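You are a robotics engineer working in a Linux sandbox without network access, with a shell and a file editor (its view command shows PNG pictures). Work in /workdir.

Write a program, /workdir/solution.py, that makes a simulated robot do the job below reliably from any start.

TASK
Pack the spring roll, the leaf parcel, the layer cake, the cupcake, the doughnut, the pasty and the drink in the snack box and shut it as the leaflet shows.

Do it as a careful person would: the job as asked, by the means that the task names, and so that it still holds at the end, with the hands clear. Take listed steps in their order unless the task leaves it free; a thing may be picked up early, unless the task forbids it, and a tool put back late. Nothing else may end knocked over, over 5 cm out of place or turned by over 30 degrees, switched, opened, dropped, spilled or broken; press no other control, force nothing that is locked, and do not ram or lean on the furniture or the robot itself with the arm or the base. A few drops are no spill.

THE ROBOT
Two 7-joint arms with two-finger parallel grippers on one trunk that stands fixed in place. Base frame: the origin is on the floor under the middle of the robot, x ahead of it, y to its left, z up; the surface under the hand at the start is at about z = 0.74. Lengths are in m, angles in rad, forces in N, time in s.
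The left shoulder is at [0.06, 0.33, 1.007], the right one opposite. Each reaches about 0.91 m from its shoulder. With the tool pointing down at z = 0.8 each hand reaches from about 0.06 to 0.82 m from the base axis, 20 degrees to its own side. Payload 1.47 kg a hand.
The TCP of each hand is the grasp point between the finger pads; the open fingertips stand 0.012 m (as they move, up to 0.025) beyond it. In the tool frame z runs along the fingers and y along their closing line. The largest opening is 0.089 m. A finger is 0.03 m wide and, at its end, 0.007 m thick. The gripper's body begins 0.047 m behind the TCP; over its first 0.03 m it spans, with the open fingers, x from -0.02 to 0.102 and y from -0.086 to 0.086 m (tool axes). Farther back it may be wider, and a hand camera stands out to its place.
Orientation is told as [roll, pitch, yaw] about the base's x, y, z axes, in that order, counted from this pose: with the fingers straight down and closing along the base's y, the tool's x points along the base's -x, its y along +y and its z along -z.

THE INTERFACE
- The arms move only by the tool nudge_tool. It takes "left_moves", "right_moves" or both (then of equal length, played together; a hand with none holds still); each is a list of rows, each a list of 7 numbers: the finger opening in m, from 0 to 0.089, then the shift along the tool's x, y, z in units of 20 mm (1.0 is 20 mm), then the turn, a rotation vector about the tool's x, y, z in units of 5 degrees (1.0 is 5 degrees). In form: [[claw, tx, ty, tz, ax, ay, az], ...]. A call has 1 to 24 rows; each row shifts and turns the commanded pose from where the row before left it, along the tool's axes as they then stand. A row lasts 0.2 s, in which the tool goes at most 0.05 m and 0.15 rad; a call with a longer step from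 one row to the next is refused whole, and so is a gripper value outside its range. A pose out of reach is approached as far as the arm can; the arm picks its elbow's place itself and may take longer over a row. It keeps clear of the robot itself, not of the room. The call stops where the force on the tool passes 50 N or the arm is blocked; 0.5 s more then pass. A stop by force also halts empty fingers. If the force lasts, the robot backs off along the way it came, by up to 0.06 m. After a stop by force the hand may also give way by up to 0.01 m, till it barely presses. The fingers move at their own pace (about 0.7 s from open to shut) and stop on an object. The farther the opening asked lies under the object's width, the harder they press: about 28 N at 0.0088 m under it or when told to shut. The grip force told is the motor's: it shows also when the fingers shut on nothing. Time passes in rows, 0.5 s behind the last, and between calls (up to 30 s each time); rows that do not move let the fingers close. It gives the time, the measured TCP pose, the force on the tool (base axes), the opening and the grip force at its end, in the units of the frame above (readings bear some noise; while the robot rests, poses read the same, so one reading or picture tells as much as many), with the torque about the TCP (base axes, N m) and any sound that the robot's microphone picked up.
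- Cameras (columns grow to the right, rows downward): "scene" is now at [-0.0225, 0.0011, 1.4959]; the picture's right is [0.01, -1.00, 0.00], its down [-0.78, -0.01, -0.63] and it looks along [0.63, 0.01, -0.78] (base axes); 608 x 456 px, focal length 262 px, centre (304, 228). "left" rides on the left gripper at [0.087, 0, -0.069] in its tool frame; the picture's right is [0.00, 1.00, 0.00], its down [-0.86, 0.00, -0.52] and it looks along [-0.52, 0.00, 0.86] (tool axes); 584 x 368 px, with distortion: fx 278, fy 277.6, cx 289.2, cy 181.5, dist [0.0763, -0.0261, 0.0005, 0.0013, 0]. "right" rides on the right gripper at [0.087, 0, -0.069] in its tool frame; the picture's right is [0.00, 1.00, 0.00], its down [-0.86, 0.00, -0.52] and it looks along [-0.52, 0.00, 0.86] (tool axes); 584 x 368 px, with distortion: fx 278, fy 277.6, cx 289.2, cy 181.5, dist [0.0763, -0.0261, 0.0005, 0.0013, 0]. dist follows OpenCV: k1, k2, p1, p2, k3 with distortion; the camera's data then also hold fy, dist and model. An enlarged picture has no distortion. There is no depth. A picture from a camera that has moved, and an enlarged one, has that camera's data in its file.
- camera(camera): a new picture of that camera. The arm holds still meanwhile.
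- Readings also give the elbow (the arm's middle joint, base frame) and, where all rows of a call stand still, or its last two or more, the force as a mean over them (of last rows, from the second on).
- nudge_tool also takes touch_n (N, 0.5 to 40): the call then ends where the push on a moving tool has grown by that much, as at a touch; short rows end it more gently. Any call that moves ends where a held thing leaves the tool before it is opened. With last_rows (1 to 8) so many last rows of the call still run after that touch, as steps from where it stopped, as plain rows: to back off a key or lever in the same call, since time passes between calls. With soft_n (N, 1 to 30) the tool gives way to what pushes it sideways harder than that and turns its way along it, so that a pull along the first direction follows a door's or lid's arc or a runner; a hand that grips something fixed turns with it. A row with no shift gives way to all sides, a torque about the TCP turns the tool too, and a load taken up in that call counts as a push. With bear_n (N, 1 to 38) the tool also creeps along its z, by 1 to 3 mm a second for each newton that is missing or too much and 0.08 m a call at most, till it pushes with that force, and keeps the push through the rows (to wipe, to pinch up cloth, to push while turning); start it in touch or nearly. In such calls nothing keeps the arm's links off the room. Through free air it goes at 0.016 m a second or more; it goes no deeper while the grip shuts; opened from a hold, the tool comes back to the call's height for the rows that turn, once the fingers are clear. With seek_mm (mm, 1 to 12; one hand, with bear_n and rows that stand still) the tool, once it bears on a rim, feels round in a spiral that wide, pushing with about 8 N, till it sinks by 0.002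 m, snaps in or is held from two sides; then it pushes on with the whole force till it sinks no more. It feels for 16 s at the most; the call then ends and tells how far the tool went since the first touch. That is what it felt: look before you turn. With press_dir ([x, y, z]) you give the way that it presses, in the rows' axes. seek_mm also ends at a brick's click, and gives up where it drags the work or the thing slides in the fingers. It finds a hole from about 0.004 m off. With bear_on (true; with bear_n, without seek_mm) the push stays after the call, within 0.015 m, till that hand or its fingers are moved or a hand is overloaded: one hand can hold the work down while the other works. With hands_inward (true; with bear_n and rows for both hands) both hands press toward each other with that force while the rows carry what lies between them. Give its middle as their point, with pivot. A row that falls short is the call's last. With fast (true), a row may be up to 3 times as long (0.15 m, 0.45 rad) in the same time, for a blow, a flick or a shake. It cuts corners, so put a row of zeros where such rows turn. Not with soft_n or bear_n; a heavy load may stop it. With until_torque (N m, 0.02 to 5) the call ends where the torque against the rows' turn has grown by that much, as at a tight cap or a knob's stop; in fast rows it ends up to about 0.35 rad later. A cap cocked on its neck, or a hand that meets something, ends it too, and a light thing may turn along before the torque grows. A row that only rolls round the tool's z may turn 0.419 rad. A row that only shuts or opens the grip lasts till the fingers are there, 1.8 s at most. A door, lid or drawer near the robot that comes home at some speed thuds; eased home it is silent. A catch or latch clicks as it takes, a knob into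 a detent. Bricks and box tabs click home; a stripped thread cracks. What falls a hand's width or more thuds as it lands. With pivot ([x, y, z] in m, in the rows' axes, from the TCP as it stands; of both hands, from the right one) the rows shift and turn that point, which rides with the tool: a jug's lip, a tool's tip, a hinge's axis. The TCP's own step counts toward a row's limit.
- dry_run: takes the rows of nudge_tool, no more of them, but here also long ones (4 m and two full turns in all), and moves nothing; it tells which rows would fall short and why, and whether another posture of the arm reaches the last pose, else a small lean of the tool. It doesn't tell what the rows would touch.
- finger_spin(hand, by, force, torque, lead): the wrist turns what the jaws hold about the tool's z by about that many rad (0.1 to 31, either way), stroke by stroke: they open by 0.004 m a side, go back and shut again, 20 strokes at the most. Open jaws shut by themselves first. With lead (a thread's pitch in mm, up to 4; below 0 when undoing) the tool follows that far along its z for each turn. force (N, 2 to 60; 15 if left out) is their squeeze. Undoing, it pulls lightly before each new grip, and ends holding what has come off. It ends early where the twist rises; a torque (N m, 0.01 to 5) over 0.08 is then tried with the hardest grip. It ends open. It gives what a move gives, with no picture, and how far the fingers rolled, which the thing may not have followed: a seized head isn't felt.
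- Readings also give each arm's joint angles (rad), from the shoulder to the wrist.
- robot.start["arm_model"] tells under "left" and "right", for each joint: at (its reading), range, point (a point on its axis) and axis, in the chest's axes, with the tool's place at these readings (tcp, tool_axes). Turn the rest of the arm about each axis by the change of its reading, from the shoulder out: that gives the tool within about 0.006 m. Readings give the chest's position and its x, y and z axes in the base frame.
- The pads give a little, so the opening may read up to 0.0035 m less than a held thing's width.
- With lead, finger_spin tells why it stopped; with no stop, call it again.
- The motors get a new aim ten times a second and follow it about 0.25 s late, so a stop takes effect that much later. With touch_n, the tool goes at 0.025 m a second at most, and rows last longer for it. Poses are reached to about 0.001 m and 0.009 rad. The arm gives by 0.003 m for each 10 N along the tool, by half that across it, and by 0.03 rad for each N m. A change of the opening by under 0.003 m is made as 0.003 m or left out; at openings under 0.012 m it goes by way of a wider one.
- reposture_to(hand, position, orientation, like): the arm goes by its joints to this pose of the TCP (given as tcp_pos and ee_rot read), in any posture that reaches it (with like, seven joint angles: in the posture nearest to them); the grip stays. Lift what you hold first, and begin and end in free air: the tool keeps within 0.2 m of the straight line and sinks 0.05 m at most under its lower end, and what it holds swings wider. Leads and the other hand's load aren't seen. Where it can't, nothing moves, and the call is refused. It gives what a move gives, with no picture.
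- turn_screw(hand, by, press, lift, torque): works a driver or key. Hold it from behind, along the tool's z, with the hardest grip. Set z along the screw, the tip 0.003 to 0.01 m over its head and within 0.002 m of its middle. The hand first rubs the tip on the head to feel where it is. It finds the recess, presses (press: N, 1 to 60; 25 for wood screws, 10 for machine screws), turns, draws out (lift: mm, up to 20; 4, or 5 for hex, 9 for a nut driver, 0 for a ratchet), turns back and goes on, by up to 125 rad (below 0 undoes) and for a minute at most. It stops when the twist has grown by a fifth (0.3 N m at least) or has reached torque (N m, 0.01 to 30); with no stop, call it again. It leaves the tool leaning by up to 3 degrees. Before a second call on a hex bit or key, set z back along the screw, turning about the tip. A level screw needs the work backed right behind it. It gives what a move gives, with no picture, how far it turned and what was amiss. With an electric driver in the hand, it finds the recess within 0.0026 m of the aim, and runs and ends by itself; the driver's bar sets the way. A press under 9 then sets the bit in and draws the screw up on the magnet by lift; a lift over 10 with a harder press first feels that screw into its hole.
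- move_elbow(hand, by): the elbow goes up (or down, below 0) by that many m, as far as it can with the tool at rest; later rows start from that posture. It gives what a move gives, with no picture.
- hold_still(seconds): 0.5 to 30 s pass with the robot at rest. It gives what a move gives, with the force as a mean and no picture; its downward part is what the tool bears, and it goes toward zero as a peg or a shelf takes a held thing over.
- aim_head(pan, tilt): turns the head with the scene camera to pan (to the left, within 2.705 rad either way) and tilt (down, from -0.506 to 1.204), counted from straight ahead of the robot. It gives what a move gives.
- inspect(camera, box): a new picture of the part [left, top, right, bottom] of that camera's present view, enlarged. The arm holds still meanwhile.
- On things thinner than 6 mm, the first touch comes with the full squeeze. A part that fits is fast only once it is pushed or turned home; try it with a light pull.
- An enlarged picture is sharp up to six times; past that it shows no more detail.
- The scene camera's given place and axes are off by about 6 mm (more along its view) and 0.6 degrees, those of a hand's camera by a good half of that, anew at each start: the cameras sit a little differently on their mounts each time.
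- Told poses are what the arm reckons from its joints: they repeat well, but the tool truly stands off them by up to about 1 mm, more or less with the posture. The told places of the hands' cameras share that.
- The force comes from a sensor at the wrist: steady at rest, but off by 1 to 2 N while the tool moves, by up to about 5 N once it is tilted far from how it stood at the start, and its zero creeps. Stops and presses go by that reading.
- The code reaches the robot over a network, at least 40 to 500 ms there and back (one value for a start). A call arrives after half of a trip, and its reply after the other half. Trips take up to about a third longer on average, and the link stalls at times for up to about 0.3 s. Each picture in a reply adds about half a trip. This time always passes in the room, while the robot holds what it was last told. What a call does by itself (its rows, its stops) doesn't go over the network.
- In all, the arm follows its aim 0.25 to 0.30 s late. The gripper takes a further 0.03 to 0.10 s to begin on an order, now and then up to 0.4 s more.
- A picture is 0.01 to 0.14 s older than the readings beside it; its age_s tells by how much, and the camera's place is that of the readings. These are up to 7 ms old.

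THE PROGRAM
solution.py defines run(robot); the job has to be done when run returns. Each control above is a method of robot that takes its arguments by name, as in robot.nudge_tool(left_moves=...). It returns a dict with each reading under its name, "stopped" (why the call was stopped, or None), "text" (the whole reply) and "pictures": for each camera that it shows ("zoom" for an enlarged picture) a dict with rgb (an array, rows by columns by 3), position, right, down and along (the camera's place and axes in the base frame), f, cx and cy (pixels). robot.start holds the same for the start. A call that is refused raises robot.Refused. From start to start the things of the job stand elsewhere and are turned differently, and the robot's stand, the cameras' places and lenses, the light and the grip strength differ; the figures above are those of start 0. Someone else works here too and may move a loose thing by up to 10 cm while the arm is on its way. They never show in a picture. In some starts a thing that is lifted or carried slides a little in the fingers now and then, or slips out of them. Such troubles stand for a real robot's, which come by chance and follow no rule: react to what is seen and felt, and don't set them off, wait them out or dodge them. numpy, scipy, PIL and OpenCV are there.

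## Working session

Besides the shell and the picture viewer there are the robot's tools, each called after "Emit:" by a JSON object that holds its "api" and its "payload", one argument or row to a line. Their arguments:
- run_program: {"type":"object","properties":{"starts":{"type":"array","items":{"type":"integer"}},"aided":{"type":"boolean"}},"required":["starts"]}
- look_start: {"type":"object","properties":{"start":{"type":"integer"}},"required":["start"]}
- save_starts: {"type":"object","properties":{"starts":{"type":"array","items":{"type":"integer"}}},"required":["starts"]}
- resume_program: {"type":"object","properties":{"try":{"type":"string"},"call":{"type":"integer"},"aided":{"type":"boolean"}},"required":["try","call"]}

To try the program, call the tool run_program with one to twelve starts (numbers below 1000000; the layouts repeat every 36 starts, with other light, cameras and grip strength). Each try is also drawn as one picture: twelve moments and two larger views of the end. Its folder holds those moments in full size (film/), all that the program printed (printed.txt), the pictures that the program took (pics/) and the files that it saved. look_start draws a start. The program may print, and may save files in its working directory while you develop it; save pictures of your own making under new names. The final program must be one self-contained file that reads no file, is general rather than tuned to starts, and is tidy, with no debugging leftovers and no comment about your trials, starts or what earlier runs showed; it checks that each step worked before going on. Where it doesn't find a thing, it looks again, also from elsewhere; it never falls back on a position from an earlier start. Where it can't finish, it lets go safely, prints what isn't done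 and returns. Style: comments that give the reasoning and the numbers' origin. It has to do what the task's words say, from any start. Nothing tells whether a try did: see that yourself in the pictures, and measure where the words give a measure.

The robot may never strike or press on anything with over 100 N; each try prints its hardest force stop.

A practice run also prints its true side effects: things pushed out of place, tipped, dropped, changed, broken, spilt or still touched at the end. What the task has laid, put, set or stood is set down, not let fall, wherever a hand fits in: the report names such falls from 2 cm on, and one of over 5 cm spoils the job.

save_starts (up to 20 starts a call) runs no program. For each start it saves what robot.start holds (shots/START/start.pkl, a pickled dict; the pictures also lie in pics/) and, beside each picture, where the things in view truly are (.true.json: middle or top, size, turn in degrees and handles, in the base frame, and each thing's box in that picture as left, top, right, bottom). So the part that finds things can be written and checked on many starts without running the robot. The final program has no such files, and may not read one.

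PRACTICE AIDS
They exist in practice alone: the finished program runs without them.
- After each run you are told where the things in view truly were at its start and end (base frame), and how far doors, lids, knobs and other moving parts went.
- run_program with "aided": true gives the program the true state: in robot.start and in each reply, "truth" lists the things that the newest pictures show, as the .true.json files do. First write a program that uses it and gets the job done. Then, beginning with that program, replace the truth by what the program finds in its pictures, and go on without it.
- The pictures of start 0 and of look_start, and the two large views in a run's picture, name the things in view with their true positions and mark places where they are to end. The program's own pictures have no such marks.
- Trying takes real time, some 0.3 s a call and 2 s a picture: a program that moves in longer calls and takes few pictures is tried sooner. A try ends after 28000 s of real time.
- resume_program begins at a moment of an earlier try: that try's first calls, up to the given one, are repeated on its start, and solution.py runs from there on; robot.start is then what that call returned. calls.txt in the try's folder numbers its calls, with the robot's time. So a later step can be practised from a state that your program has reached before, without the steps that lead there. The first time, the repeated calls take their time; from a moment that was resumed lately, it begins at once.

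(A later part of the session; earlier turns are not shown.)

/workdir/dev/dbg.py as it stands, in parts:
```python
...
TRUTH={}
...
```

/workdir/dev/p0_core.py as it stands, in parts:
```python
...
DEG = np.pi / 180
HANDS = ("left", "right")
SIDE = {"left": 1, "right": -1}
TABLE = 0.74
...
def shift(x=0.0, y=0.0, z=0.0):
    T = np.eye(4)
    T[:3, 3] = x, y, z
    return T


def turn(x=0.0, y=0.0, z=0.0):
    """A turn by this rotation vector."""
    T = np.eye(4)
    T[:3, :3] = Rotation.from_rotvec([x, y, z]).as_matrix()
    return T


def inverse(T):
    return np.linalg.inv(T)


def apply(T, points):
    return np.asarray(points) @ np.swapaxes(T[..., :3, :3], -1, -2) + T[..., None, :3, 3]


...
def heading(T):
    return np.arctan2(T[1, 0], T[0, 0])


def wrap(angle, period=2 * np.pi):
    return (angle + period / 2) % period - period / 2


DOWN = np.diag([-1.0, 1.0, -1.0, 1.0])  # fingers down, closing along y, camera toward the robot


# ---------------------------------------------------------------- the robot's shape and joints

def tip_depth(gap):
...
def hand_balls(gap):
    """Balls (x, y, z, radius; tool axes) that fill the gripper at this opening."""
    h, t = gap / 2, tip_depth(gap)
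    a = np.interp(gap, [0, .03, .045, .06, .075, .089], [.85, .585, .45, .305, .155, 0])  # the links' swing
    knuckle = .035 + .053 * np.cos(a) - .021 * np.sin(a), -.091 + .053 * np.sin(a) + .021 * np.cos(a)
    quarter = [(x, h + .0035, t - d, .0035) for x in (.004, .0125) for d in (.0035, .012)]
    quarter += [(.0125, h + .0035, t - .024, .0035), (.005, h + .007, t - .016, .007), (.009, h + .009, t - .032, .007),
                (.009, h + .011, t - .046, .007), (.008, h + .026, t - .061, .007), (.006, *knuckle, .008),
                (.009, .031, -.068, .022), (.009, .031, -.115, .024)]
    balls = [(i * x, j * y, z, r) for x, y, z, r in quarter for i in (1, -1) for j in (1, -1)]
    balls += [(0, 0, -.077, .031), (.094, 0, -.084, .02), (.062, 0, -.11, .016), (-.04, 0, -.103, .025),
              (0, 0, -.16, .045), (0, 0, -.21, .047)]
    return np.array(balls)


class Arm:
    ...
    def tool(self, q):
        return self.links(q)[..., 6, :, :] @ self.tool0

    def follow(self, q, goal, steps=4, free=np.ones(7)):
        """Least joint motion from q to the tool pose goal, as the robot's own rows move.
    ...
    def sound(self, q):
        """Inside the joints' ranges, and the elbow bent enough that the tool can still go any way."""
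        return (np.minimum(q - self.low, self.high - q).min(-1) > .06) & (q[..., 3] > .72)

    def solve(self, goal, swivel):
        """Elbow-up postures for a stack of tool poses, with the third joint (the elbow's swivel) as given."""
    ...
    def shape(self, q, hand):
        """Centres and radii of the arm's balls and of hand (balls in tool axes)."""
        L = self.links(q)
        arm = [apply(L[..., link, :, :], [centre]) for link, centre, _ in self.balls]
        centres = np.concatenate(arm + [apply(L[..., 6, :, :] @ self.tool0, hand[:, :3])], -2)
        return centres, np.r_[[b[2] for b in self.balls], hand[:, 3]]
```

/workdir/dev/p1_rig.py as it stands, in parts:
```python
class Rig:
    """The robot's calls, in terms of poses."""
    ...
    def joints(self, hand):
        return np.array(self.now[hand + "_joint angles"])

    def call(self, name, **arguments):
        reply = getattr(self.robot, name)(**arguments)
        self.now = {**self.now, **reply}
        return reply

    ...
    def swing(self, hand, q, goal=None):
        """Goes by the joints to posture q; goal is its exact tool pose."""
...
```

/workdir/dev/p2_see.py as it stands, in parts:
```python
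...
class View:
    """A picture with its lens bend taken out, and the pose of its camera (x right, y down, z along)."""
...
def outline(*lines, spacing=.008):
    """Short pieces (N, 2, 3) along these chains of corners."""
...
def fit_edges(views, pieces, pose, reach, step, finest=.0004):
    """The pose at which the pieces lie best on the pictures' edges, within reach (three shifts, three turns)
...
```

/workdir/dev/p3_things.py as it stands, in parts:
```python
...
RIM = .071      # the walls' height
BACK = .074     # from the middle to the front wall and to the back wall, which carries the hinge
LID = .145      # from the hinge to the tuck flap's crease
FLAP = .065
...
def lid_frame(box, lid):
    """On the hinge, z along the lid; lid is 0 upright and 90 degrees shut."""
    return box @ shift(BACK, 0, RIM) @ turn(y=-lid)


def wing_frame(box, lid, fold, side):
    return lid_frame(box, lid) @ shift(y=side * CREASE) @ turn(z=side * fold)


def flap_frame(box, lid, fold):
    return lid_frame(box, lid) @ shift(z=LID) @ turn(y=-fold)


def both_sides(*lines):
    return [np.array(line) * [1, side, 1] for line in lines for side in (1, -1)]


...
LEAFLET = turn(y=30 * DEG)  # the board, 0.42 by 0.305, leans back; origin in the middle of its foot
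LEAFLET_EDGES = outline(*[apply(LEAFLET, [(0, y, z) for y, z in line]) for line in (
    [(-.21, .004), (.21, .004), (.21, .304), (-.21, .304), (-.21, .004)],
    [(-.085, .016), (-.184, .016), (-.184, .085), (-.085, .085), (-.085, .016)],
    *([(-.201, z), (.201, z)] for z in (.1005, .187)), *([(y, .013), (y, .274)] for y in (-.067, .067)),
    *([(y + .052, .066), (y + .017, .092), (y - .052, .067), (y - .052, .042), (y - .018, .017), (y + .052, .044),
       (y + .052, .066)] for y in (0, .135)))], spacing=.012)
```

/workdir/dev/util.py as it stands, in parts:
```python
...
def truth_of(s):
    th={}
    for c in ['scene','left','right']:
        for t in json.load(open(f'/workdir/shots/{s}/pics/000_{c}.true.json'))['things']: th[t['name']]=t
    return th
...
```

```bash
cd /workdir/dev; cat dbg.py geo.py e5.py e6.py util.py t5.py
```

```text
import pickle
AM={'left': {'at': [1.38963, -0.52674, -0.99065, 2.23559, -0.45867, 1.25, -2.51851], 'range': [[-3.05433, 3.05433], [-2.02458, 2.05949], [-3.05433, 3.05433], [-0.05236, 3.15905], [-3.05433, 3.05433], [-1.65806, 3.10669], [-3.05433, 3.05433]], 'point': [[0.06, 0.33, 0.0], [0.06, 0.33, 0.0], [0.0335, 0.4749, 0.2533], [0.0811, 0.4583, 0.2678], [0.383, 0.2839, 0.2253], [0.383, 0.2839, 0.2253], [0.4446, 0.2396, 0.1282]], 'axis': [[0.0, 0.0, -1.0], [0.9836, 0.1802, 0.0], [0.0906, -0.4944, -0.8645], [0.4088, 0.81, -0.4204], [-0.7706, 0.5532, 0.3165], [0.5831, 0.8124, -0.0004], [0.0012, -0.0004, 1.0]], 'slides': [False, False, False, False, False, False, False], 'tcp': [0.4444, 0.2397, -0.0216], 'tool_axes': [[-1.0, -0.0006, 0.0012], [-0.0006, 1.0, 0.0004], [-0.0012, 0.0004, -1.0]]}, 'right': {'at': [1.49802, -0.4016, -0.89448, 2.03104, -0.31643, 1.37706, -2.43578], 'range': [[-3.05433, 3.05433], [-2.02458, 2.05949], [-3.05433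, 3.05433], [-0.05236, 3.15905], [-3.05433, 3.05433], [-1.65806, 3.10669], [-3.05433, 3.05433]], 'point': [[0.06, -0.33, 0.0], [0.06, -0.33, 0.0], [0.0517, -0.4442, 0.2697], [0.0947, -0.4171, 0.2825], [0.3768, -0.2081, 0.29], [0.3768, -0.2081, 0.29], [0.4349, -0.1586, 0.1932]], 'axis': [[0.0, 0.0, 1.0], [-0.9974, 0.0727, 0.0], [-0.0284, -0.3899, 0.9204], [-0.5721, 0.7614, 0.3049], [0.747, 0.6372, -0.1895], [-0.6491, 0.7607, -0.0007], [0.0028, 0.0015, -1.0]], 'slides': [False, False, False, False, False, False, False], 'tcp': [0.4353, -0.1583, 0.0434], 'tool_axes': [[-1.0, -0.0005, -0.0028], [-0.0005, 1.0, 0.0015], [0.0028, 0.0015, -1.0]]}}
TRUTH={}
_call=Rig.call
def _dbg_call(self,name,**a):
    try: r=_call(self,name,**a)
    except self.robot.Refused as e:
        print('   !! refused',name,str(e)[:200]); raise
    for t in r.get('truth') or []: TRUTH[t['name']]=t
    for l in r['text'].split('\n'):
        if any(k in l for k in('leant','stopped','sound','heard','short','reach')): print('   !! t=%.0f'%r.get('t',-1),l[:200])
    return r
Rig.call=_dbg_call
_init=Rig.__init__
def _dbg_init(self,robot):
    if 'arm_model' not in robot.start: robot.start['arm_model']=AM
    for t in robot.start.get('truth') or []: TRUTH[t['name']]=t
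    _init(self,robot)
Rig.__init__=_dbg_init
def angs(rig,tag,cams=('scene',)):
    for k in list(TRUTH):
        if 'now' in TRUTH[k]: del TRUTH[k]
    for c in cams: rig.call('camera',camera=c)
    g=lambda n:TRUTH.get('snack box '+n,{}).get('now')
    b=TRUTH.get('snack box',{})
    f=TRUTH.get('snack box tuck flap')
    if f: tag+=' [lid %.1f]'%np.degrees(np.arccos(min(1,(f['pivot'][2]-.811)/.145)))
    print(tag,'lid',g('lid'),'flap',g('tuck flap'),'LW',g('left lid wing'),'RW',g('right lid wing'),'box',b.get('centre'),b.get('yaw'),b.get('tilt'),'F',rig.now['left_force'],rig.now['right_force'])

def lid_frame(box,lid): return box@shift(.074,0,.071)@turn(y=-lid)
def wing_frame(box,lid,fold,side): return lid_frame(box,lid)@shift(y=side*.0975)@turn(z=side*fold)
def flap_frame(box,lid,fold): return lid_frame(box,lid)@shift(z=.145)@turn(y=-fold)
def wing_grip(box,lid,fold,side,back=0,lean=12*DEG,s=.047,t=.133):
    return wing_frame(box,lid,fold,side)@shift(0,side*s,t)@turn(x=-side*lean)@turn(z=side*90*DEG)@DOWN@shift(z=-back)
def vee(box,lid,fold,side,d=.04,gap=.047,up=0,v=.0):
    tip=(flap_frame(box,lid,fold)@shift(.001+up,side*v,d))[:3,3]
    T=lid_frame(box,lid)@turn(y=36*DEG)@turn(z=-side*90*DEG)@DOWN
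    T[:3,3]=tip
    return T@shift(0,gap/2*side,-tip_depth(gap))
def best_posture(rig,h,way):
    a=rig.arm[h]; best=None
    for sw in(-.6,-.3,0,.3,.6):
        q,ok=a.solve(way[0][None],sw); q=q0=q[0]; good=ok[0]; mx=0
        for T in way:
            q2,ok=a.follow(q,T); mx=max(mx,np.abs(q2-q).max()); q=q2; good&=ok&a.sound(q)
            mx=max(mx,.15+3*(.24-SIDE[h]*apply(a.links(q)[3],[a.point[3]])[0,1]))
        if good and (best is None or mx<best[0]): best=mx,q0
    return best[1]
def side_view(rig,h,box):
    T=box@shift(-.03,SIDE[h]*.24,.2)@turn(x=-SIDE[h]*35*DEG)@turn(z=SIDE[h]*-90*DEG)@DOWN
    rig.swing(h,best_posture(rig,h,[T]),T)
def fork(box,lid,side,back=0,gap=.08):
    T=np.eye(4); T[:3,:3]=np.transpose([[0,0,1],np.cross([0,-side,0],[0,0,1]),[0,-side,0]])
    return lid_frame(box,lid)@shift(-.0625+gap/2,side*(.087+tip_depth(gap)+back),.103)@T

def best_posture(rig,h,way):
    a=rig.arm[h]; best=None
    for sw in(-.6,-.3,0,.3,.6):
        q,ok=a.solve(way[0][None],sw); q=q0=q[0]; good=ok[0]; mx=0
        for T in way:
            q2,ok=a.follow(q,T); mx=max(mx,np.abs(q2-q).max()); q=q2; good&=ok&a.sound(q)
            mx=max(mx,.15+3*(.24-SIDE[h]*apply(a.links(q)[3],[a.point[3]])[0,1]))
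        if good and (best is None or mx<best[0]): best=mx,q0
    return best[1]
def run(robot):
    rig=Rig(robot); c=TRUTH['snack box']['centre']; box=shift(c[0],c[1],TABLE); L=40
    rig.glide('right',shift(.42,-.28,1.08)@DOWN)
    for h in HANDS:
        sd=SIDE[h]
        way=[wing_grip(box,0,0,sd,.06)]+[wing_grip(box,0,f*DEG,sd) for f in range(0,96,5)]+[wing_grip(box,l*DEG,92*DEG,sd) for l in range(0,L+1,4)]
        rig.swing(h,best_posture(rig,h,way),way[0])
    rig.fingers(left=.03,right=.03)
    rig.play({h:[(wing_grip(box,0,0,SIDE[h],b),.03) for b in(.04,.02,0)] for h in HANDS})
    rig.fingers(left=0,right=0); angs(rig,'gripped')
    rig.play({h:[(wing_grip(box,0,f*DEG,SIDE[h]),0) for f in range(0,96,5)] for h in HANDS}); angs(rig,'folded')
    rig.play({h:[(wing_grip(box,l*DEG,94*DEG,SIDE[h]),0) for l in range(0,L+1,2)] for h in HANDS}); angs(rig,'lowered')
    print(rig.joints('left'),rig.joints('right'))
    rig.fingers(left=.02); rig.glide('left',wing_grip(box,L*DEG,92*DEG,1,.06)); angs(rig,'left off',('scene','right'))
    way=[vee(box,L*DEG,0,1,up=.04)]+[vee(box,L*DEG,f*DEG,1) for f in range(0,109,6)]+[vee(box,l*DEG,108*DEG,1) for l in range(L,76,3)]
    rig.glide('left',shift(0,.05,.08)@rig.aim['left'])
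    rig.swing('left',best_posture(rig,'left',way),way[0]); rig.fingers(left=.047); angs(rig,'above')
    rig.glide('left',way[1])
    rig.play({'left':[(vee(box,L*DEG,f*DEG,1),.047) for f in range(0,109,6)]}); angs(rig,'flap',('scene','right','left'))
    rig.fingers(right=.02); rig.glide('right',wing_grip(box,L*DEG,92*DEG,-1,.07)); angs(rig,'right off',('scene','right'))
    for a,b in((L,58),(58,66),(66,75)):
        rig.play({'left':[(vee(box,l*DEG,108*DEG,1),.047) for l in np.linspace(a,b,8)]}); angs(rig,'lid %d'%b,('scene','right'))
    rig.glide('left',rig.aim['left']@shift(z=-.06)); angs(rig,'free',('scene','right'))
    T=box@shift(-.05,0,.16)@turn(z=-90*DEG)@DOWN
    rig.glide('left',T); rig.fingers(left=.0)
    rig.glide('left',shift(z=-.16+.072+.024)@T,step=.005); angs(rig,'pressed',('scene','right'))
    rig.glide('left',T); angs(rig,'end',('scene','right','left')); rig.call('hold_still',seconds=10); angs(rig,'end')

def run(robot):
    rig=Rig(robot); box=shift(.555,-.04,TABLE); L=40; rig.gap={'left':0,'right':0}; S=47
    rig.fingers(left=.03); rig.glide('left',wing_grip(box,L*DEG,92*DEG,1,.04),shift(0,.1,.02)@wing_grip(box,L*DEG,92*DEG,1,.04))
    way=[fork(box,S*DEG,1,b) for b in(.07,.035,0)]
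    rig.swing('left',best_posture(rig,'left',way),way[0]); rig.fingers(left=.08); print(rig.joints('left'))
    rig.glide('left',way[-1]); angs(rig,'fork',('scene','left'))
    rig.fingers(right=.03); angs(rig,'right open',('left',))
    rig.glide('right',wing_grip(box,L*DEG,92*DEG,-1,.04),shift(0,-.05,.08)@wing_grip(box,L*DEG,92*DEG,-1,.04))
    d=.05; g=.059; L=S
    way=[vee(box,L*DEG,0,-1,d,g,up=.06)]+[vee(box,L*DEG,f*DEG,-1,d,g) for f in range(0,109,6)]+[vee(box,l*DEG,108*DEG,-1,d,g) for l in np.arange(L,76,3)]
    rig.swing('right',best_posture(rig,'right',way),way[0]); rig.fingers(right=g)
    rig.call('hold_still',seconds=1); angs(rig,'above',('left',))
    rig.glide('right',vee(box,L*DEG,0,-1,d,g,up=.005),step=.01); rig.call('hold_still',seconds=1); angs(rig,'touch',('left',))
    for a,b in((0,15),(15,30),(30,50),(50,70),(70,90),(90,108)):
        rig.play({'right':[(vee(box,L*DEG,f*DEG,-1,d,g),g) for f in np.linspace(a,b,5)]}); rig.call('hold_still',seconds=1); angs(rig,'flap %d'%b,('left',))
    rig.glide('left',fork(box,S*DEG,1,.07)); angs(rig,'fork out',('left','scene'))
    for a,b in((L,52),(52,58),(58,66),(66,70)):
        rig.play({'right':[(vee(box,l*DEG,108*DEG,-1,d,g),g) for l in np.linspace(a,b,6)]}); rig.call('hold_still',seconds=1); angs(rig,'lid %d'%b,('left',))
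    rig.glide('right',rig.aim['right']@shift(z=-.06)); angs(rig,'free',('scene','left'))
import json,pickle,sys,time,glob,os
from PIL import Image
exec(open('/workdir/dev/p0_core.py').read()); exec(open('/workdir/dev/p2_see.py').read()); exec(open('/workdir/dev/p3_things.py').read())
np.set_printoptions(precision=4,suppress=True,linewidth=170)
def loadpic(f):
    p=json.load(open(f[:-4]+'.json')); p['rgb']=np.array(Image.open(f).convert('RGB')); return p
def truth_of(s):
    th={}
    for c in ['scene','left','right']:
        for t in json.load(open(f'/workdir/shots/{s}/pics/000_{c}.true.json'))['things']: th[t['name']]=t
    return th
def draw(im,view,pieces,pose,col,z=1):
    e=view.project(apply(pose,pieces.reshape(-1,3))).reshape(-1,2,2)
    for a,b in e:
        if np.abs(np.r_[a,b]).max()<3000: cv2.line(im,tuple((((a+.5)*z-.5)*16).astype(int)),tuple(((((a+b)/2+.5)*z-.5)*16).astype(int)),col,1,cv2.LINE_AA,4)
def sheet(ims,cols,out='/workdir/pics/a.png'):
    h=max(i.shape[0] for i in ims); w=max(i.shape[1] for i in ims); S=np.zeros((h*((len(ims)+cols-1)//cols),w*cols,3),np.uint8)
    for k,i in enumerate(ims): S[k//cols*h:k//cols*h+i.shape[0],k%cols*w:k%cols*w+i.shape[1]]=i
    Image.fromarray(S).save(out)
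from util import *
CAM=shift(.087,0,-.0693)@turn(y=-np.arcsin(.5165))@turn(z=90*DEG)
def model(p):
    zt,th,zp,xp=p; h=.0444
    return outline(*both_sides([(.016,h+th,zt-.012),(.016,h+th,zt),(.016,h+.002,zt)],[(.013,h,zp),(-.012,h,zp)],[(-xp,h,zp-.003),(-xp,h,-.024)]),spacing=.0015)
V=[]
for s in range(36):
    st=pickle.load(open(f'/workdir/shots/{s}/start.pkl','rb'))
    for hand in HANDS: V.append((s,hand,st['pictures'][hand],View(st['pictures'][hand])))
def test(p,sub,show=False):
    E=apply(inverse(CAM),model(p).reshape(-1,3)).reshape(-1,2,3); out=[]
    for s,hand,pic,v in sub:
        P,sc=fit_edges([v],E,v.told,[.012,.012,.012,0,0,.001],.002,.0001); D=inverse(v.told)@P
        row=[*D[:3,3]*1000,rotvec(D)[2]/DEG,sc]
        if show:
            b=truth_of(s)['snack box']['centre']; B0=shift(b[0],b[1],TABLE)
            for m in(np.eye(4),inverse(D)):
                B,s2=fit_edges([View(pic,m)],OPEN_EDGES,B0,[.012,.012,0,0,0,.03],.004); row+=[*(B[:2,3]-b[:2])*1000,heading(B)/DEG,s2]
        out.append(row)
    return np.array(out)
p=np.array([.012,.007,.011,.015]); np.set_printoptions(precision=2)
if len(sys.argv)<2:
  for i in(1,2,3):
    for d in(-.001,-.0005,0,.0005,.001):
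        q=p.copy(); q[i]+=d; o=test(q,V[:10]); print(q*1000,o.mean(0))
else:
    o=test(np.array(eval(sys.argv[1]))/1000,V,True); print(o.mean(0),o.std(0),o[:,4].min()); print(o[o[:,-1]>.12])
```

```bash
cd /workdir/dev; time python3 t5.py "(12,7,12,14)"
```

```text
[-0.15  0.67 -0.9   0.04  0.86  0.49 -0.15  0.01  0.42 -0.26  0.12  0.09  0.43] [2.08 1.88 3.6  0.21 0.04 3.24 3.68 0.82 0.09 1.87 2.18 0.74 0.09] 0.7672935248974908
[[ -0.88   1.37   1.81   0.11   0.89  -7.78   3.49  -2.78   0.22  -0.49   0.76  -0.54   0.21]
 [ -1.19   2.81  -3.31   0.     0.81   0.75  -1.74   0.54   0.51  -2.76  -1.28   0.54   0.49]
 [  1.12   3.06   1.13   0.23   0.85   3.75   3.    -0.27   0.42   0.9    2.     0.     0.42]
 [ -2.88  -3.19  -4.69   0.28   0.88  -4.76  -3.12   0.18   0.45  -0.73  -1.49   0.27   0.37]
 [ -0.94   1.31  -6.25  -0.11   0.83   3.74 -11.    -0.54   0.3    1.5   -2.99  -0.98   0.31]
 [ -5.81  -0.06  -5.5   -0.17   0.84  -5.74 -10.75   0.63   0.43  -8.24 -11.49  -1.43   0.39]
 [ -1.94  -2.88  -3.13  -0.11   0.88  -4.75  -0.5   -0.45   0.29  -1.51   1.49  -0.72   0.28]
 [  2.37   2.25  -4.25   0.23   0.81   3.25   4.24   0.54   0.51  -0.24   0.75   0.63   0.55]
 [  2.69  -0.94   0.44   0.23   0.89  -3.24   4.72  -1.07   0.39  -1.05   1.84  -0.72   0.41]
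 [ -0.81  -0.5    4.56   0.45   0.91  -0.95  -6.84   0.27   0.41  -1.5   -0.24   0.81   0.44]
 [  1.25  -0.56  -2.25   0.     0.87  -0.74   0.49  -0.27   0.32  -0.    -0.25  -0.45   0.31]
 [  1.69   1.06   3.44  -0.     0.9    1.14  -1.54   0.54   0.45  -0.81  -2.14   0.27   0.5 ]
 [ -0.81   0.37  -3.44   0.11   0.83  -1.25   1.5    0.     0.43  -1.12   2.46  -0.18   0.4 ]
 [ -0.81  -1.81  -6.38   0.11   0.85  -6.     0.5    0.36   0.26  -2.69  -1.45   0.45   0.26]
 [  2.37   0.87  -1.25   0.     0.87   0.12   1.75  -0.45   0.47  -1.    -0.01  -0.45   0.45]
 [ -1.63  -0.44   0.75   0.17   0.9   -0.01  -5.5    0.72   0.45  -0.04  -3.     0.98   0.45]
 [ -1.13   0.31   0.44   0.51   0.83  -1.35   1.45  -0.27   0.32   0.5    2.    -0.36   0.34]
 [  4.19   2.81  -1.06   0.28   0.8    2.75   6.51   0.27   0.52  -1.56   1.61   0.54   0.52]
 [  2.69  -1.    -0.69   0.06   0.88   0.76   5.13  -0.36   0.46   2.21   2.37  -0.27   0.46]
 [ -3.    -1.31  -3.     0.06   0.87  -1.05  -1.89   0.45   0.49   0.25   0.25   0.54   0.49]
 [  2.87   0.38  -0.88  -0.23   0.86   1.45  -0.65  -0.09   0.44  -0.11  -3.    -0.36   0.45]
 [  0.06   2.75  -3.62   0.28   0.8    5.5    0.09   0.72   0.52   1.25   0.09   0.63   0.55]
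 [ -0.56   4.05  -3.12  -0.23   0.82   6.5   -0.51  -0.54   0.39   1.7    2.35  -0.54   0.38]
 [ -0.44  -0.5   -6.75   0.     0.82  -0.47  -2.51   0.9    0.47  -0.25  -3.75   0.72   0.46]
 [  1.31   0.56  -1.81   0.23   0.85  -0.25   2.25  -0.72   0.41   0.5    1.5   -0.45   0.39]
 [  1.94   2.87  -2.37   0.51   0.83   5.2    2.15  -0.18   0.6   -0.16  -1.     0.36   0.59]
 [  0.12  -1.64  -2.19   0.11   0.87  -2.    -0.4   -0.18   0.47   0.5   -0.    -0.09   0.47]
 [ -1.44  -2.     5.62   0.11   0.94  -0.48  -4.77   1.16   0.5    0.     0.     0.81   0.59]
 [ -1.82   3.62  -8.81  -0.34   0.77   5.65  -5.95  -1.16   0.39   0.9    1.    -0.36   0.42]
 [ -3.37   1.55  -5.81   0.11   0.79   3.    -0.25  -0.09   0.47   0.5   -0.25   0.54   0.47]
 [ -2.5   -0.88  -5.06  -0.34   0.86  -0.25  -5.5    0.18   0.16   5.72   4.53   2.86   0.16]
 [  3.     3.94   5.13  -0.17   0.87  -2.01   1.2    2.78   0.44  -6.28  -0.96   2.15   0.47]
 [  2.56   0.94   0.44  -0.28   0.87   0.28   4.53   0.09   0.41  -1.95   2.2   -0.09   0.39]
 [ -1.25  -1.5    2.31  -0.06   0.93  -2.55  -2.38   0.72   0.46  -0.75   0.24   0.54   0.5 ]
 [ -2.38  -1.13   3.19   0.06   0.9   -3.75   0.25  -1.07   0.35  -2.33   0.85  -0.98   0.39]
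 [  1.62  -2.25  -4.56  -0.06   0.87  -5.3    2.21   0.36   0.52  -2.5   -0.63   0.45   0.49]
 [ -0.44   0.06  -6.06  -0.11   0.83  -0.25  -1.5   -0.45   0.44  -0.75   1.76  -0.54   0.44]
 [ -3.45   0.23  -0.31   0.06   0.88   0.24  -5.     0.63   0.36  -0.23  -1.5    0.72   0.35]
 [ -2.     0.38   7.25  -0.06   0.95   2.5    1.    -0.09   0.38  -0.25   2.25  -0.18   0.44]
 [  0.69   2.62   3.25   0.11   0.86   3.75  -0.5    0.27   0.46   0.25  -0.5    0.36   0.48]
 [ -1.11   0.92   1.88   0.28   0.87   0.78   1.48  -0.98   0.38   0.75   2.    -0.72   0.41]
 [ -1.75   2.94  -6.94  -0.11   0.8    2.99   4.76   0.54   0.42   1.25  -0.5    0.36   0.46]
 [  1.75   3.69   1.69   0.06   0.82   6.24   1.    -0.63   0.42   2.    -0.37  -0.63   0.42]
 [ -0.     2.19   0.44  -0.23   0.86   2.55  -1.84   0.72   0.53   0.75  -2.25   0.45   0.52]
 [ -0.12   2.5    1.37   0.11   0.85   4.05   2.75   0.18   0.29   1.69   2.87   0.27   0.3 ]
 [ -1.36  -2.88   3.94  -0.     0.94  -3.27  -3.48   1.07   0.46  -0.75   0.41   0.54   0.51]
 [  3.94  -0.75  -3.69   0.45   0.83  -2.5    4.13  -1.07   0.38   0.27   1.75  -0.63   0.36]
 [ -0.38   4.75  -6.06  -0.11   0.78   5.74   0.7    0.63   0.48  -0.45  -2.08   0.72   0.5 ]
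 [  0.56  -1.25   1.75  -0.06   0.9   -0.49   3.01  -0.63   0.39   0.5    2.24  -0.45   0.42]
 [ -2.06  -2.87   0.    -0.23   0.91  -3.75  -4.     0.81   0.49  -0.01  -1.5    0.54   0.53]
 [ -0.75   1.25   0.88  -0.     0.87   2.53   0.62  -0.81   0.36   0.89   1.45  -0.81   0.37]
 [ -0.39   1.23  -4.25   0.23   0.84   1.75  -0.     0.54   0.52  -1.2   -1.09   0.63   0.51]
 [  0.45   2.8    5.81  -0.28   0.87   6.99   2.99  -0.27   0.32   2.24   1.25  -0.54   0.34]
 [  4.42   1.37  -1.94   0.06   0.85   2.61   7.31   0.72   0.51   0.75   2.26   0.63   0.54]
 [  3.25  -1.31   1.63   0.23   0.9   -1.06   5.59  -0.54   0.41   1.5    1.5   -0.27   0.45]
 [  1.19   0.81   1.31  -0.17   0.89  -1.02   0.77   0.9    0.3   -1.75  -0.1    0.72   0.32]
 [  0.63   2.05   6.38   0.23   0.9    1.49   1.76  -1.61   0.15  -0.49   1.    -0.81   0.16]
 [ -1.13   0.69  -0.63   0.23   0.83   0.28  -1.24   1.07   0.46  -1.24  -0.28   1.43   0.45]
 [ -0.37   0.19   2.31   0.23   0.9    0.03   1.5   -1.16   0.3    0.29   1.5   -0.72   0.32]
 [ -2.62  -1.31   4.69  -0.     0.94  -1.05 -10.09   0.63   0.45  -0.45  -1.87   0.45   0.49]
 [  0.19   1.    -0.75  -0.28   0.85  -0.25   0.5   -0.18   0.49  -2.67   0.47  -0.54   0.46]
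 [ -3.19   2.69  -2.62  -0.23   0.81   2.71  -3.04   0.9    0.51  -0.01  -1.5    0.54   0.5 ]
 [ -2.     1.5   -0.75   0.23   0.86  -0.25  -0.5   -0.98   0.42  -1.     2.26  -0.72   0.4 ]
 [ -0.75  -1.    -4.25   0.     0.86  -2.3   -1.1    0.36   0.62  -1.16  -1.28   0.27   0.6 ]
 [  2.25  -0.37  -4.56   0.11   0.84   2.05   1.8   -0.9    0.37   2.6    2.05  -0.36   0.36]
 [ -2.75   3.37   0.06  -0.     0.84   4.49  -3.38   0.45   0.47   0.7   -1.6    0.45   0.45]
 [ -2.69  -0.75  -1.56   0.4    0.87  -1.79  -1.68  -0.98   0.37   0.79   1.49  -0.63   0.37]
 [ -1.    -0.25   1.87   0.23   0.91  -0.91  -0.88   0.54   0.49  -1.01   0.64   0.45   0.51]
 [  2.56   2.18  -2.81  -0.11   0.82   7.5    1.76  -0.81   0.46   3.14   1.5   -0.72   0.46]
 [  2.12   0.19  -2.62  -0.17   0.85  -0.48   0.49   1.07   0.49  -1.5   -2.22   0.98   0.47]
 [  0.75   2.31   2.44  -0.17   0.87   1.75   3.75  -0.54   0.29  -1.77   2.37  -0.72   0.3 ]
 [ -1.37   2.55  -3.31  -0.23   0.82   2.25   0.25   0.54   0.49  -0.5   -0.26   0.72   0.47]]
real	0m34.219s
user	0m33.300s
sys	0m0.910s
```

View /workdir/shots/2/pics/000_scene.png

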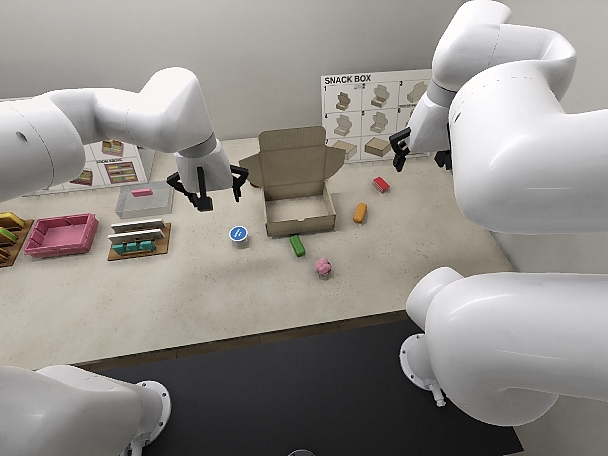

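```bash
cd /workdir/dev; python3 - <<'E'
import re
s=open('p0_core.py').read()
s=s.replace("""(.006, *knuckle, .008),
                (.009, .031, -.068, .022), (.009, .031, -.115, .024)]""","""(.006, *knuckle, .008),
                (.006, (h + .026 + knuckle[0]) / 2, (t - .061 + knuckle[1]) / 2, .007),
                (.009, .031, -.068, .022), (.009, .031, -.115, .024)]""")
s=s.replace("""toward the robot


""","""toward the robot
CAMERA = shift(.087, 0, -.0693) @ turn(y=-np.arcsin(.5165)) @ turn(z=90 * DEG)  # in tool axes, as the task gives it


""",1)
open('p0_core.py','w').write(s)
E
cat >> p3_things.py <<'E'


# ---------------------------------------------------------------- the food
# Sizes are from close pictures. tips: how high the fingertips stay while they hold it.
# spots: in box axes, where it is set down, then where it is pushed to. The gripper only fits over the
# middle of the box, so the first five are pushed out to the sides and the back; the last two fill the middle.

Food = namedtuple("Food", "length width height corner tips spots")
FOODS = {
    "spring roll": Food(.078, .032, .026, .008, .009, [(-.017, .03), (-.017, .073)]),
    "leaf parcel": Food(.070, .030, .025, .008, .009, [(-.026, -.03), (-.026, -.074)]),
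    "layer cake": Food(.056, .030, .024, .002, .008, [(0, -.015), (.042, -.015), (.042, -.074)]),
    "cupcake": Food(.048, .048, .038, .024, .010, [(-.008, -.005), (.045, -.029)]),
    "doughnut": Food(.054, .054, .021, .027, .004, [(-.015, .005), (.043, .029)]),
    "pasty": Food(.072, .032, .021, .016, .004, [(-.026, .026)]),
    "drink": Food(.055, .055, .040, .0275, .027, [(-.026, -.024)]),
}
FLOOR = .002  # the top of the box's floor
E
sed -i '1i from collections import namedtuple\n' p0_core.py
cat > p4_plan.py <<'E'


# ---------------------------------------------------------------- keeping clear

class Stuck(Exception):
    """The job can't go on; the message says why."""


def slab(pose, low, high, corner=0.0):
    """A block between two corners in the axes of pose; its upright edges may be rounded."""
    return pose @ shift(*np.add(low, high) / 2), np.subtract(high, low) / 2, corner


def clearance(slabs, centres, radii):
    """The least distance between the balls (the last axis of centres) and the slabs."""
    least = np.inf
    for pose, half, corner in slabs:
        out = np.abs((centres - pose[:3, 3]) @ pose[:3, :3]) - half
        flat = np.hypot(np.maximum(out[..., 0] + corner, 0), np.maximum(out[..., 1] + corner, 0)) - corner
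        least = np.minimum(least, (np.hypot(np.maximum(flat, 0), np.maximum(out[..., 2], 0)) - radii).min(-1))
    return least


def food_balls(food, pose):
    """Balls that fill a food lying at pose."""
    r, end = max(food.width, food.height) / 2, (food.length - food.width) / 2
    return np.c_[apply(pose, [(x, 0, food.height / 2) for x in (-end, 0, end)]), [r] * 3]


class Scene:
    """Where things were last seen."""

    def __init__(self, box):
        self.bench = self.box = box
        self.leaflet = None
        self.foods = {}

    def room(self):
        """The table, the wall at its right end and the other job's things on its left, each with a margin."""
        slabs = [slab(shift(z=TABLE), (-2, -2, -1), (2, 2, -.004)),
                 slab(self.bench, (-2, -1, -1), (2, -.55, 2)),
                 slab(self.bench, (-.4, .4, 0), (.5, 1.5, .09)), slab(self.bench, (.18, .46, 0), (.5, 1.5, .38))]
        if self.leaflet is not None:
            slabs.append(slab(self.leaflet @ LEAFLET, (-.008, -.218, 0), (.02, .218, .313)))
        return slabs

    def tray(self):
        return [slab(self.box, (x - .001, -.106, 0), (x + .001, .106, RIM)) for x in (-BACK, BACK)] \
            + [slab(self.box, (-BACK, y - .003, 0), (BACK, y + .003, RIM)) for y in (-.103, .103)]

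    def lid(self, lid=0.0, wings=0.0, flap=0.0):
        return [slab(lid_frame(self.box, lid), (-.002, -.1, 0), (.002, .1, LID)),
                slab(flap_frame(self.box, lid, flap), (-.002, -.093, 0), (.002, .093, FLAP))] \
            + [slab(wing_frame(self.box, lid, wings, side) @ shift(y=side * .031), (-.002, -.031, .01), (.002, .031, .14))
               for side in (1, -1)]

    def slabs(self, without=None):
        foods = [(FOODS[name], pose) for name, pose in self.foods.items() if name != without]
        return self.room() + self.tray() + self.lid() \
            + [slab(pose, (-f.length / 2, -f.width / 2, 0), (f.length / 2, f.width / 2, f.height), f.corner)
               for f, pose in foods]


class Planner:
    """Finds postures and ways between them that touch nothing."""

    def __init__(self, rig):
        self.rig = rig

    def postures(self, hand, ways, balls, slabs):
        """ways: (N, K) tool poses, each row to be passed on straight lines; balls: the hand and its load.
        Gives for each way the best first posture and its cost, which is infinite where there is none."""
        arm = self.rig.arm[hand]
        best, costs = np.zeros((len(ways), 7)), np.full(len(ways), np.inf)
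        spare = clearance(slabs, apply(ways, balls[:, :3]), balls[:, 3]).min(1)
        free = np.flatnonzero(spare > .002)
        for swivel in (-.7, -.35, 0, .35, .7) if len(free) else ():
            first, good = arm.solve(ways[free, 0], swivel)
            q, strain = first, np.zeros(len(free))
            for k in range(ways.shape[1]):
                last, (q, there) = q, arm.follow(q, ways[free, k])
                centres, radii = arm.shape(q, balls[:0])
                good &= there & arm.sound(q) & (clearance(slabs, centres, radii) > .015)
                # Fast joints mean a singular wrist; an elbow that swings inward nears the head and the other arm.
                strain = np.maximum(strain, np.abs(q - last).max(-1) + 5 * np.maximum(.24 - arm.side * centres[:, 3, 1], 0))
            cost = np.where(good, strain + .3 * abs(swivel) + .01 / spare[free], np.inf)
            better = cost < costs[free]
            best[free[better]], costs[free[better]] = first[better], cost[better]
        return best, costs

    def spare(self, hand, q, balls, slabs):
        """The clearance of postures q from the slabs and from the other arm."""
        other = HANDS[hand == "left"]
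        centres, radii = self.rig.arm[hand].shape(q, balls)
        theirs, sizes = self.rig.arm[other].shape(self.rig.joints(other), hand_balls(self.rig.gap[other]))
        apart = np.linalg.norm(centres[..., None, radii > .0075, :] - theirs[sizes > .0075, None], axis=-1) \
            - radii[radii > .0075] - sizes[sizes > .0075, None]
        return np.minimum(clearance(slabs, centres, radii), apart.min((-1, -2)) - .02)

    def routes(self, hand, q, balls, slabs):
        """Lists of postures that lead to q with the joints moving evenly, the shortest first."""
        arm, start = self.rig.arm[hand], self.rig.joints(hand)
        need = min(.025, self.spare(hand, np.array([start, q]), balls, slabs).min() - .003)

        def clear(a, b):
            way = np.linspace(a, b, 3 + int(np.abs(b - a).max() / .06))
            return self.spare(hand, way, balls, slabs).min() > need

        if clear(start, q):
            yield [q]
        # Stops on the way: postures between the two, drawn up and toward the shoulder.
        between = np.linspace(start, q, 5)
        stops = []
        for up, near in ((.06, 0), (0, .08), (.06, .08), (.14, .05), (.05, .18), (.14, .18), (.22, .1), (.1, .3)):
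            T = arm.tool(between)
            toward = arm.point[0, :2] - T[:, :2, 3]
            T[:, :2, 3] += near * toward / np.linalg.norm(toward, axis=1)[:, None]
            T[:, 2, 3] += up
            found, there = arm.follow(between, T, 8)
            stops += list(found[there & arm.sound(found)])
        firsts = []
        for stop in stops:
            if clear(start, stop):
                firsts.append(stop)
                if clear(stop, q):
                    yield [stop, q]
        for stop in stops:
            if clear(stop, q):
                yield from ([first, stop, q] for first in firsts if clear(first, stop))

    def travel(self, hand, q, goal, balls, slabs):
        """Takes the hand to posture q (tool pose goal); the robot may refuse a way, then the next is tried."""
        for _ in range(3):
            before = self.rig.joints(hand)
            for route in islice(self.routes(hand, q, balls, slabs), 12):
                if all(self.rig.swing(hand, stop) for stop in route[:-1]) and self.rig.swing(hand, q, goal):
                    return True
                if np.abs(self.rig.joints(hand) - before).max() > .01:
                    break
            else:
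                return False
        return False
E
sed -i '1a from itertools import islice, product' p0_core.py; head -8 p0_core.py
python3 - <<'E'
exec(open('/workdir/dev/util.py').read())
for s in range(36):
    th=truth_of(s); b=th['snack box']['centre']
    it=[(n,np.array(th[n]['centre'][:2])) for n in FOODS if n in th]
    d=min((np.linalg.norm(a[1]-c[1]),a[0],c[0]) for a in it for c in it if a[0]<c[0])
    print(s,len(it),'%.3f'%d[0],end=' | ')
print(); print(th['drink'] if 'drink' in th else th['pasty'])
E
```

```text
from collections import namedtuple
from itertools import islice, product

import cv2
import numpy as np
from scipy.spatial.transform import Rotation

DEG = np.pi / 180
0 6 0.092 | 1 5 0.174 | 2 7 0.106 | 3 7 0.100 | 4 6 0.131 | 5 6 0.127 | 6 6 0.116 | 7 6 0.146 | 8 7 0.130 | 9 6 0.138 | 10 6 0.121 | 11 5 0.150 | 12 6 0.122 | 13 7 0.100 | 14 6 0.093 | 15 6 0.089 | 16 6 0.114 | 17 6 0.139 | 18 6 0.103 | 19 5 0.141 | 20 6 0.140 | 21 6 0.134 | 22 6 0.125 | 23 6 0.090 | 24 6 0.121 | 25 5 0.164 | 26 6 0.099 | 27 6 0.116 | 28 6 0.098 | 29 6 0.123 | 30 6 0.106 | 31 6 0.083 | 32 7 0.090 | 33 5 0.143 | 34 6 0.104 | 35 6 0.074 | 
{'name': 'drink', 'centre': [0.483, 0.262, 0.76], 'size': [0.055, 0.055, 0.04], 'yaw': 26.0, 'tilt': 0, 'foot_top_z': [0.74, 0.78]}
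```

```bash
cd /workdir/dev; python3 - <<'E'
s=open('p4_plan.py').read()
s=s.replace("""        if self.leaflet is not None:
            slabs.append(slab(self.leaflet @ LEAFLET, (-.008, -.218, 0), (.02, .218, .313)))
        return slabs
""","""        if self.leaflet is None:  # until it has been measured, keep off the whole corner that it stands in
            return slabs + [slab(self.bench, (.11, -.6, 0), (.5, -.03, .29))]
        return slabs + [slab(self.leaflet @ LEAFLET, (-.008, -.218, 0), (.02, .218, .313))]
""")
open('p4_plan.py','w').write(s)
E
cat > p5_eyes_aided.py <<'E'


FINGER_EDGES = outline(*both_sides(  # the open fingertips as the hand's camera sees them, in tool axes
    [(.016, .0514, 0), (.016, .0514, .012), (.016, .0464, .012)], [(.013, .0444, .012), (-.012, .0444, .012)],
    [(-.014, .0444, .009), (-.014, .0444, -.024)]), spacing=.0015)


class Eyes:
    def __init__(self, rig):
        self.rig = rig
        self.mount = {"scene": np.eye(4)}
        pictures = rig.now["pictures"]
        for hand in HANDS:
            view = View(pictures[hand])
            edges = apply(inverse(CAMERA), FINGER_EDGES.reshape(-1, 3)).reshape(-1, 2, 3)
            pose, score = fit_edges([view], edges, view.told, [.012, .012, .012, 0, 0, .001], .002, .0001)
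            self.mount[hand] = inverse(pose) @ view.told
        c = TRUTH['snack box']['centre']
        self.scene = Scene(shift(c[0], c[1], TABLE))
        self.log = []
        self.take()

    def take(self):
        for n in FOODS:
            if n in TRUTH:
                t = TRUTH[n]
                self.scene.foods[n] = shift(*t['centre'][:2], TABLE) @ turn(z=t['yaw'] * DEG)
        t = TRUTH['snack box']
        self.scene.box = shift(*t['centre'][:2], TABLE) @ turn(z=wrap(t['yaw'] * DEG + np.pi / 2, np.pi))

    def look(self, camera, tag=''):
        reply = self.rig.call("camera", camera=camera)
        self.take()
        self.log.append(dict(tag=tag, camera=camera, mount=self.mount[camera], truth=dict(TRUTH), seen=[t['name'] for t in reply['truth']],
                             gap=dict(self.rig.gap), now={k: v for k, v in self.rig.now.items() if k not in ('pictures', 'truth', 'arm_model')}))
        pickle.dump(self.log, open('log.pkl', 'wb'))
        return View(reply["pictures"][camera], self.mount[camera])

    def find_leaflet(self, view):
        pose, score = fit_edges([view], LEAFLET_EDGES, self.scene.bench @ shift(.19, -.33), [.09, .11, 0, 0, 0, .22], .012)
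        print('leaflet', (inverse(self.scene.bench) @ pose)[:2, 3].round(3), round(heading(pose) / DEG, 1), round(score, 2))
        self.scene.leaflet = pose
E
cat > p6_pack.py <<'E'


# ---------------------------------------------------------------- the job

class Hands:
    """Moves that the packing and the shutting share."""

    def __init__(self, rig, eyes):
        self.rig, self.eyes, self.scene, self.plan = rig, eyes, eyes.scene, Planner(rig)

    def go(self, hand, ways, balls, slabs, costs=0.0):
        """Takes the hand to the first pose of the cheapest of the ways that it can follow; gives its number."""
        postures, strain = self.plan.postures(hand, ways, balls, slabs)
        costs = costs + strain + .1 * np.abs(postures - self.rig.joints(hand)).max(1)
        for best in np.argsort(costs)[:4]:
            if np.isfinite(costs[best]) and self.plan.travel(hand, postures[best], ways[best, 0], balls, slabs):
                return best
        return None

    def look_at(self, hand, point, far, slabs, yaws=range(0, 360, 30), tag=''):
        """A picture of the point from about so far off, with nothing in between; None if there's no such place."""
        choices = np.array(list(product(yaws, (0, -20, 15), (1, .8, 1.2))))
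        poses = np.array([shift(*point) @ turn(z=yaw * DEG) @ turn(y=pitch * DEG) @ DOWN
                          @ shift(*-CAMERA[:3, 3] - share * far * CAMERA[:3, 2]) for yaw, pitch, share in choices])
        sight = point + np.linspace(.12, 1, 30)[:, None] * ((poses @ CAMERA)[:, None, :3, 3] - point)
        costs = np.where(clearance(slabs, sight, np.zeros(30)) > .008, 0, np.inf)
        costs += np.abs(choices[:, 1]) / 100 + np.abs(choices[:, 2] - 1)
        wide = hand_balls(self.rig.gap[hand]) + [0, 0, 0, .025]
        if self.go(hand, poses[:, None], wide, slabs, costs) is not None:
            return self.eyes.look(hand, tag)

    def park(self, hand):
        """Out of the other hand's way, over the table's near edge."""
        if SIDE[hand] * self.rig.pose(hand)[1, 3] > .3 and self.rig.pose(hand)[0, 3] < .36:
            return
        poses = np.array([shift(.33, SIDE[hand] * y, 1.04) @ turn(z=yaw * DEG) @ DOWN
                          for y in (.36, .32) for yaw in range(0, 360, 45)])
        if self.go(hand, poses[:, None], hand_balls(self.rig.gap[hand]), self.scene.slabs()) is None:
            raise Stuck(f"the {hand} arm finds no way back")


class Packer(Hands):
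    def survey(self):
        at = lambda *p: apply(self.scene.bench, [p])[0]
        self.eyes.find_leaflet(self.look_at("right", at(.17, -.27, .03), .45, self.scene.slabs()[:4], yaws=(0, 20, -20), tag='survey') )
        self.look_at("left", at(.12, .18, 0), .4, self.scene.slabs(), tag='survey')
        self.eyes.look("scene", 'survey')
        for point in ((.2, .02), (-.15, -.22), (-.15, .22), (.2, -.1), (.25, .3), (-.2, 0)):
            if len(self.scene.foods) == len(FOODS):
                break
            hand = "left" if point[1] >= 0 else "right"
            print('more', point, self.look_at(hand, at(*point, 0), .33, self.scene.slabs(), tag='survey') is not None)
E
python3 - <<'E'
s=open('/workdir/dev/p6_pack.py').read()
s=s.replace("self.scene.slabs()[:4], yaws","self.scene.slabs(), yaws").replace("clearance(slabs, sight,","clearance(self.scene.lid() + self.scene.tray(), sight,")
open('/workdir/dev/p6_pack.py','w').write(s)
E
cat > e7.py <<'E'

def run(robot):
    rig=Rig(robot); eyes=Eyes(rig); P=Packer(rig,eyes)
    P.survey()
    pickle.dump((robot.start['arm_model'],P.scene.box,P.scene.leaflet,P.scene.foods),open('scene.pkl','wb'))
    print(len(P.scene.foods),rig.now['t'],TRUTH['snack box']['yaw'])
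E
cat > mk.sh <<'E'
#!/bin/bash
cd /workdir/dev; cat p0_core.py p1_rig.py p2_see.py p3_things.py p4_plan.py dbg.py "$@" > ../solution.py; python3 -m pyflakes ../solution.py 2>/dev/null | head; python3 -c "import ast;ast.parse(open('/workdir/solution.py').read())"
E
chmod +x mk.sh; ./mk.sh p5_eyes_aided.py p6_pack.py e7.py; python3 -c "
import json;print([t for t in json.load(open('/workdir/shots/2/pics/000_scene.true.json'))['things'] if t['name']=='snack box'])"
```

```text
[{'name': 'snack box', 'centre': [0.555, -0.09, 0.741], 'size': [0.211, 0.147, 0.002], 'yaw': -90.0, 'tilt': 0, 'foot_top_z': [0.74, 0.742], 'box': [266, 195, 328, 237]}]
```

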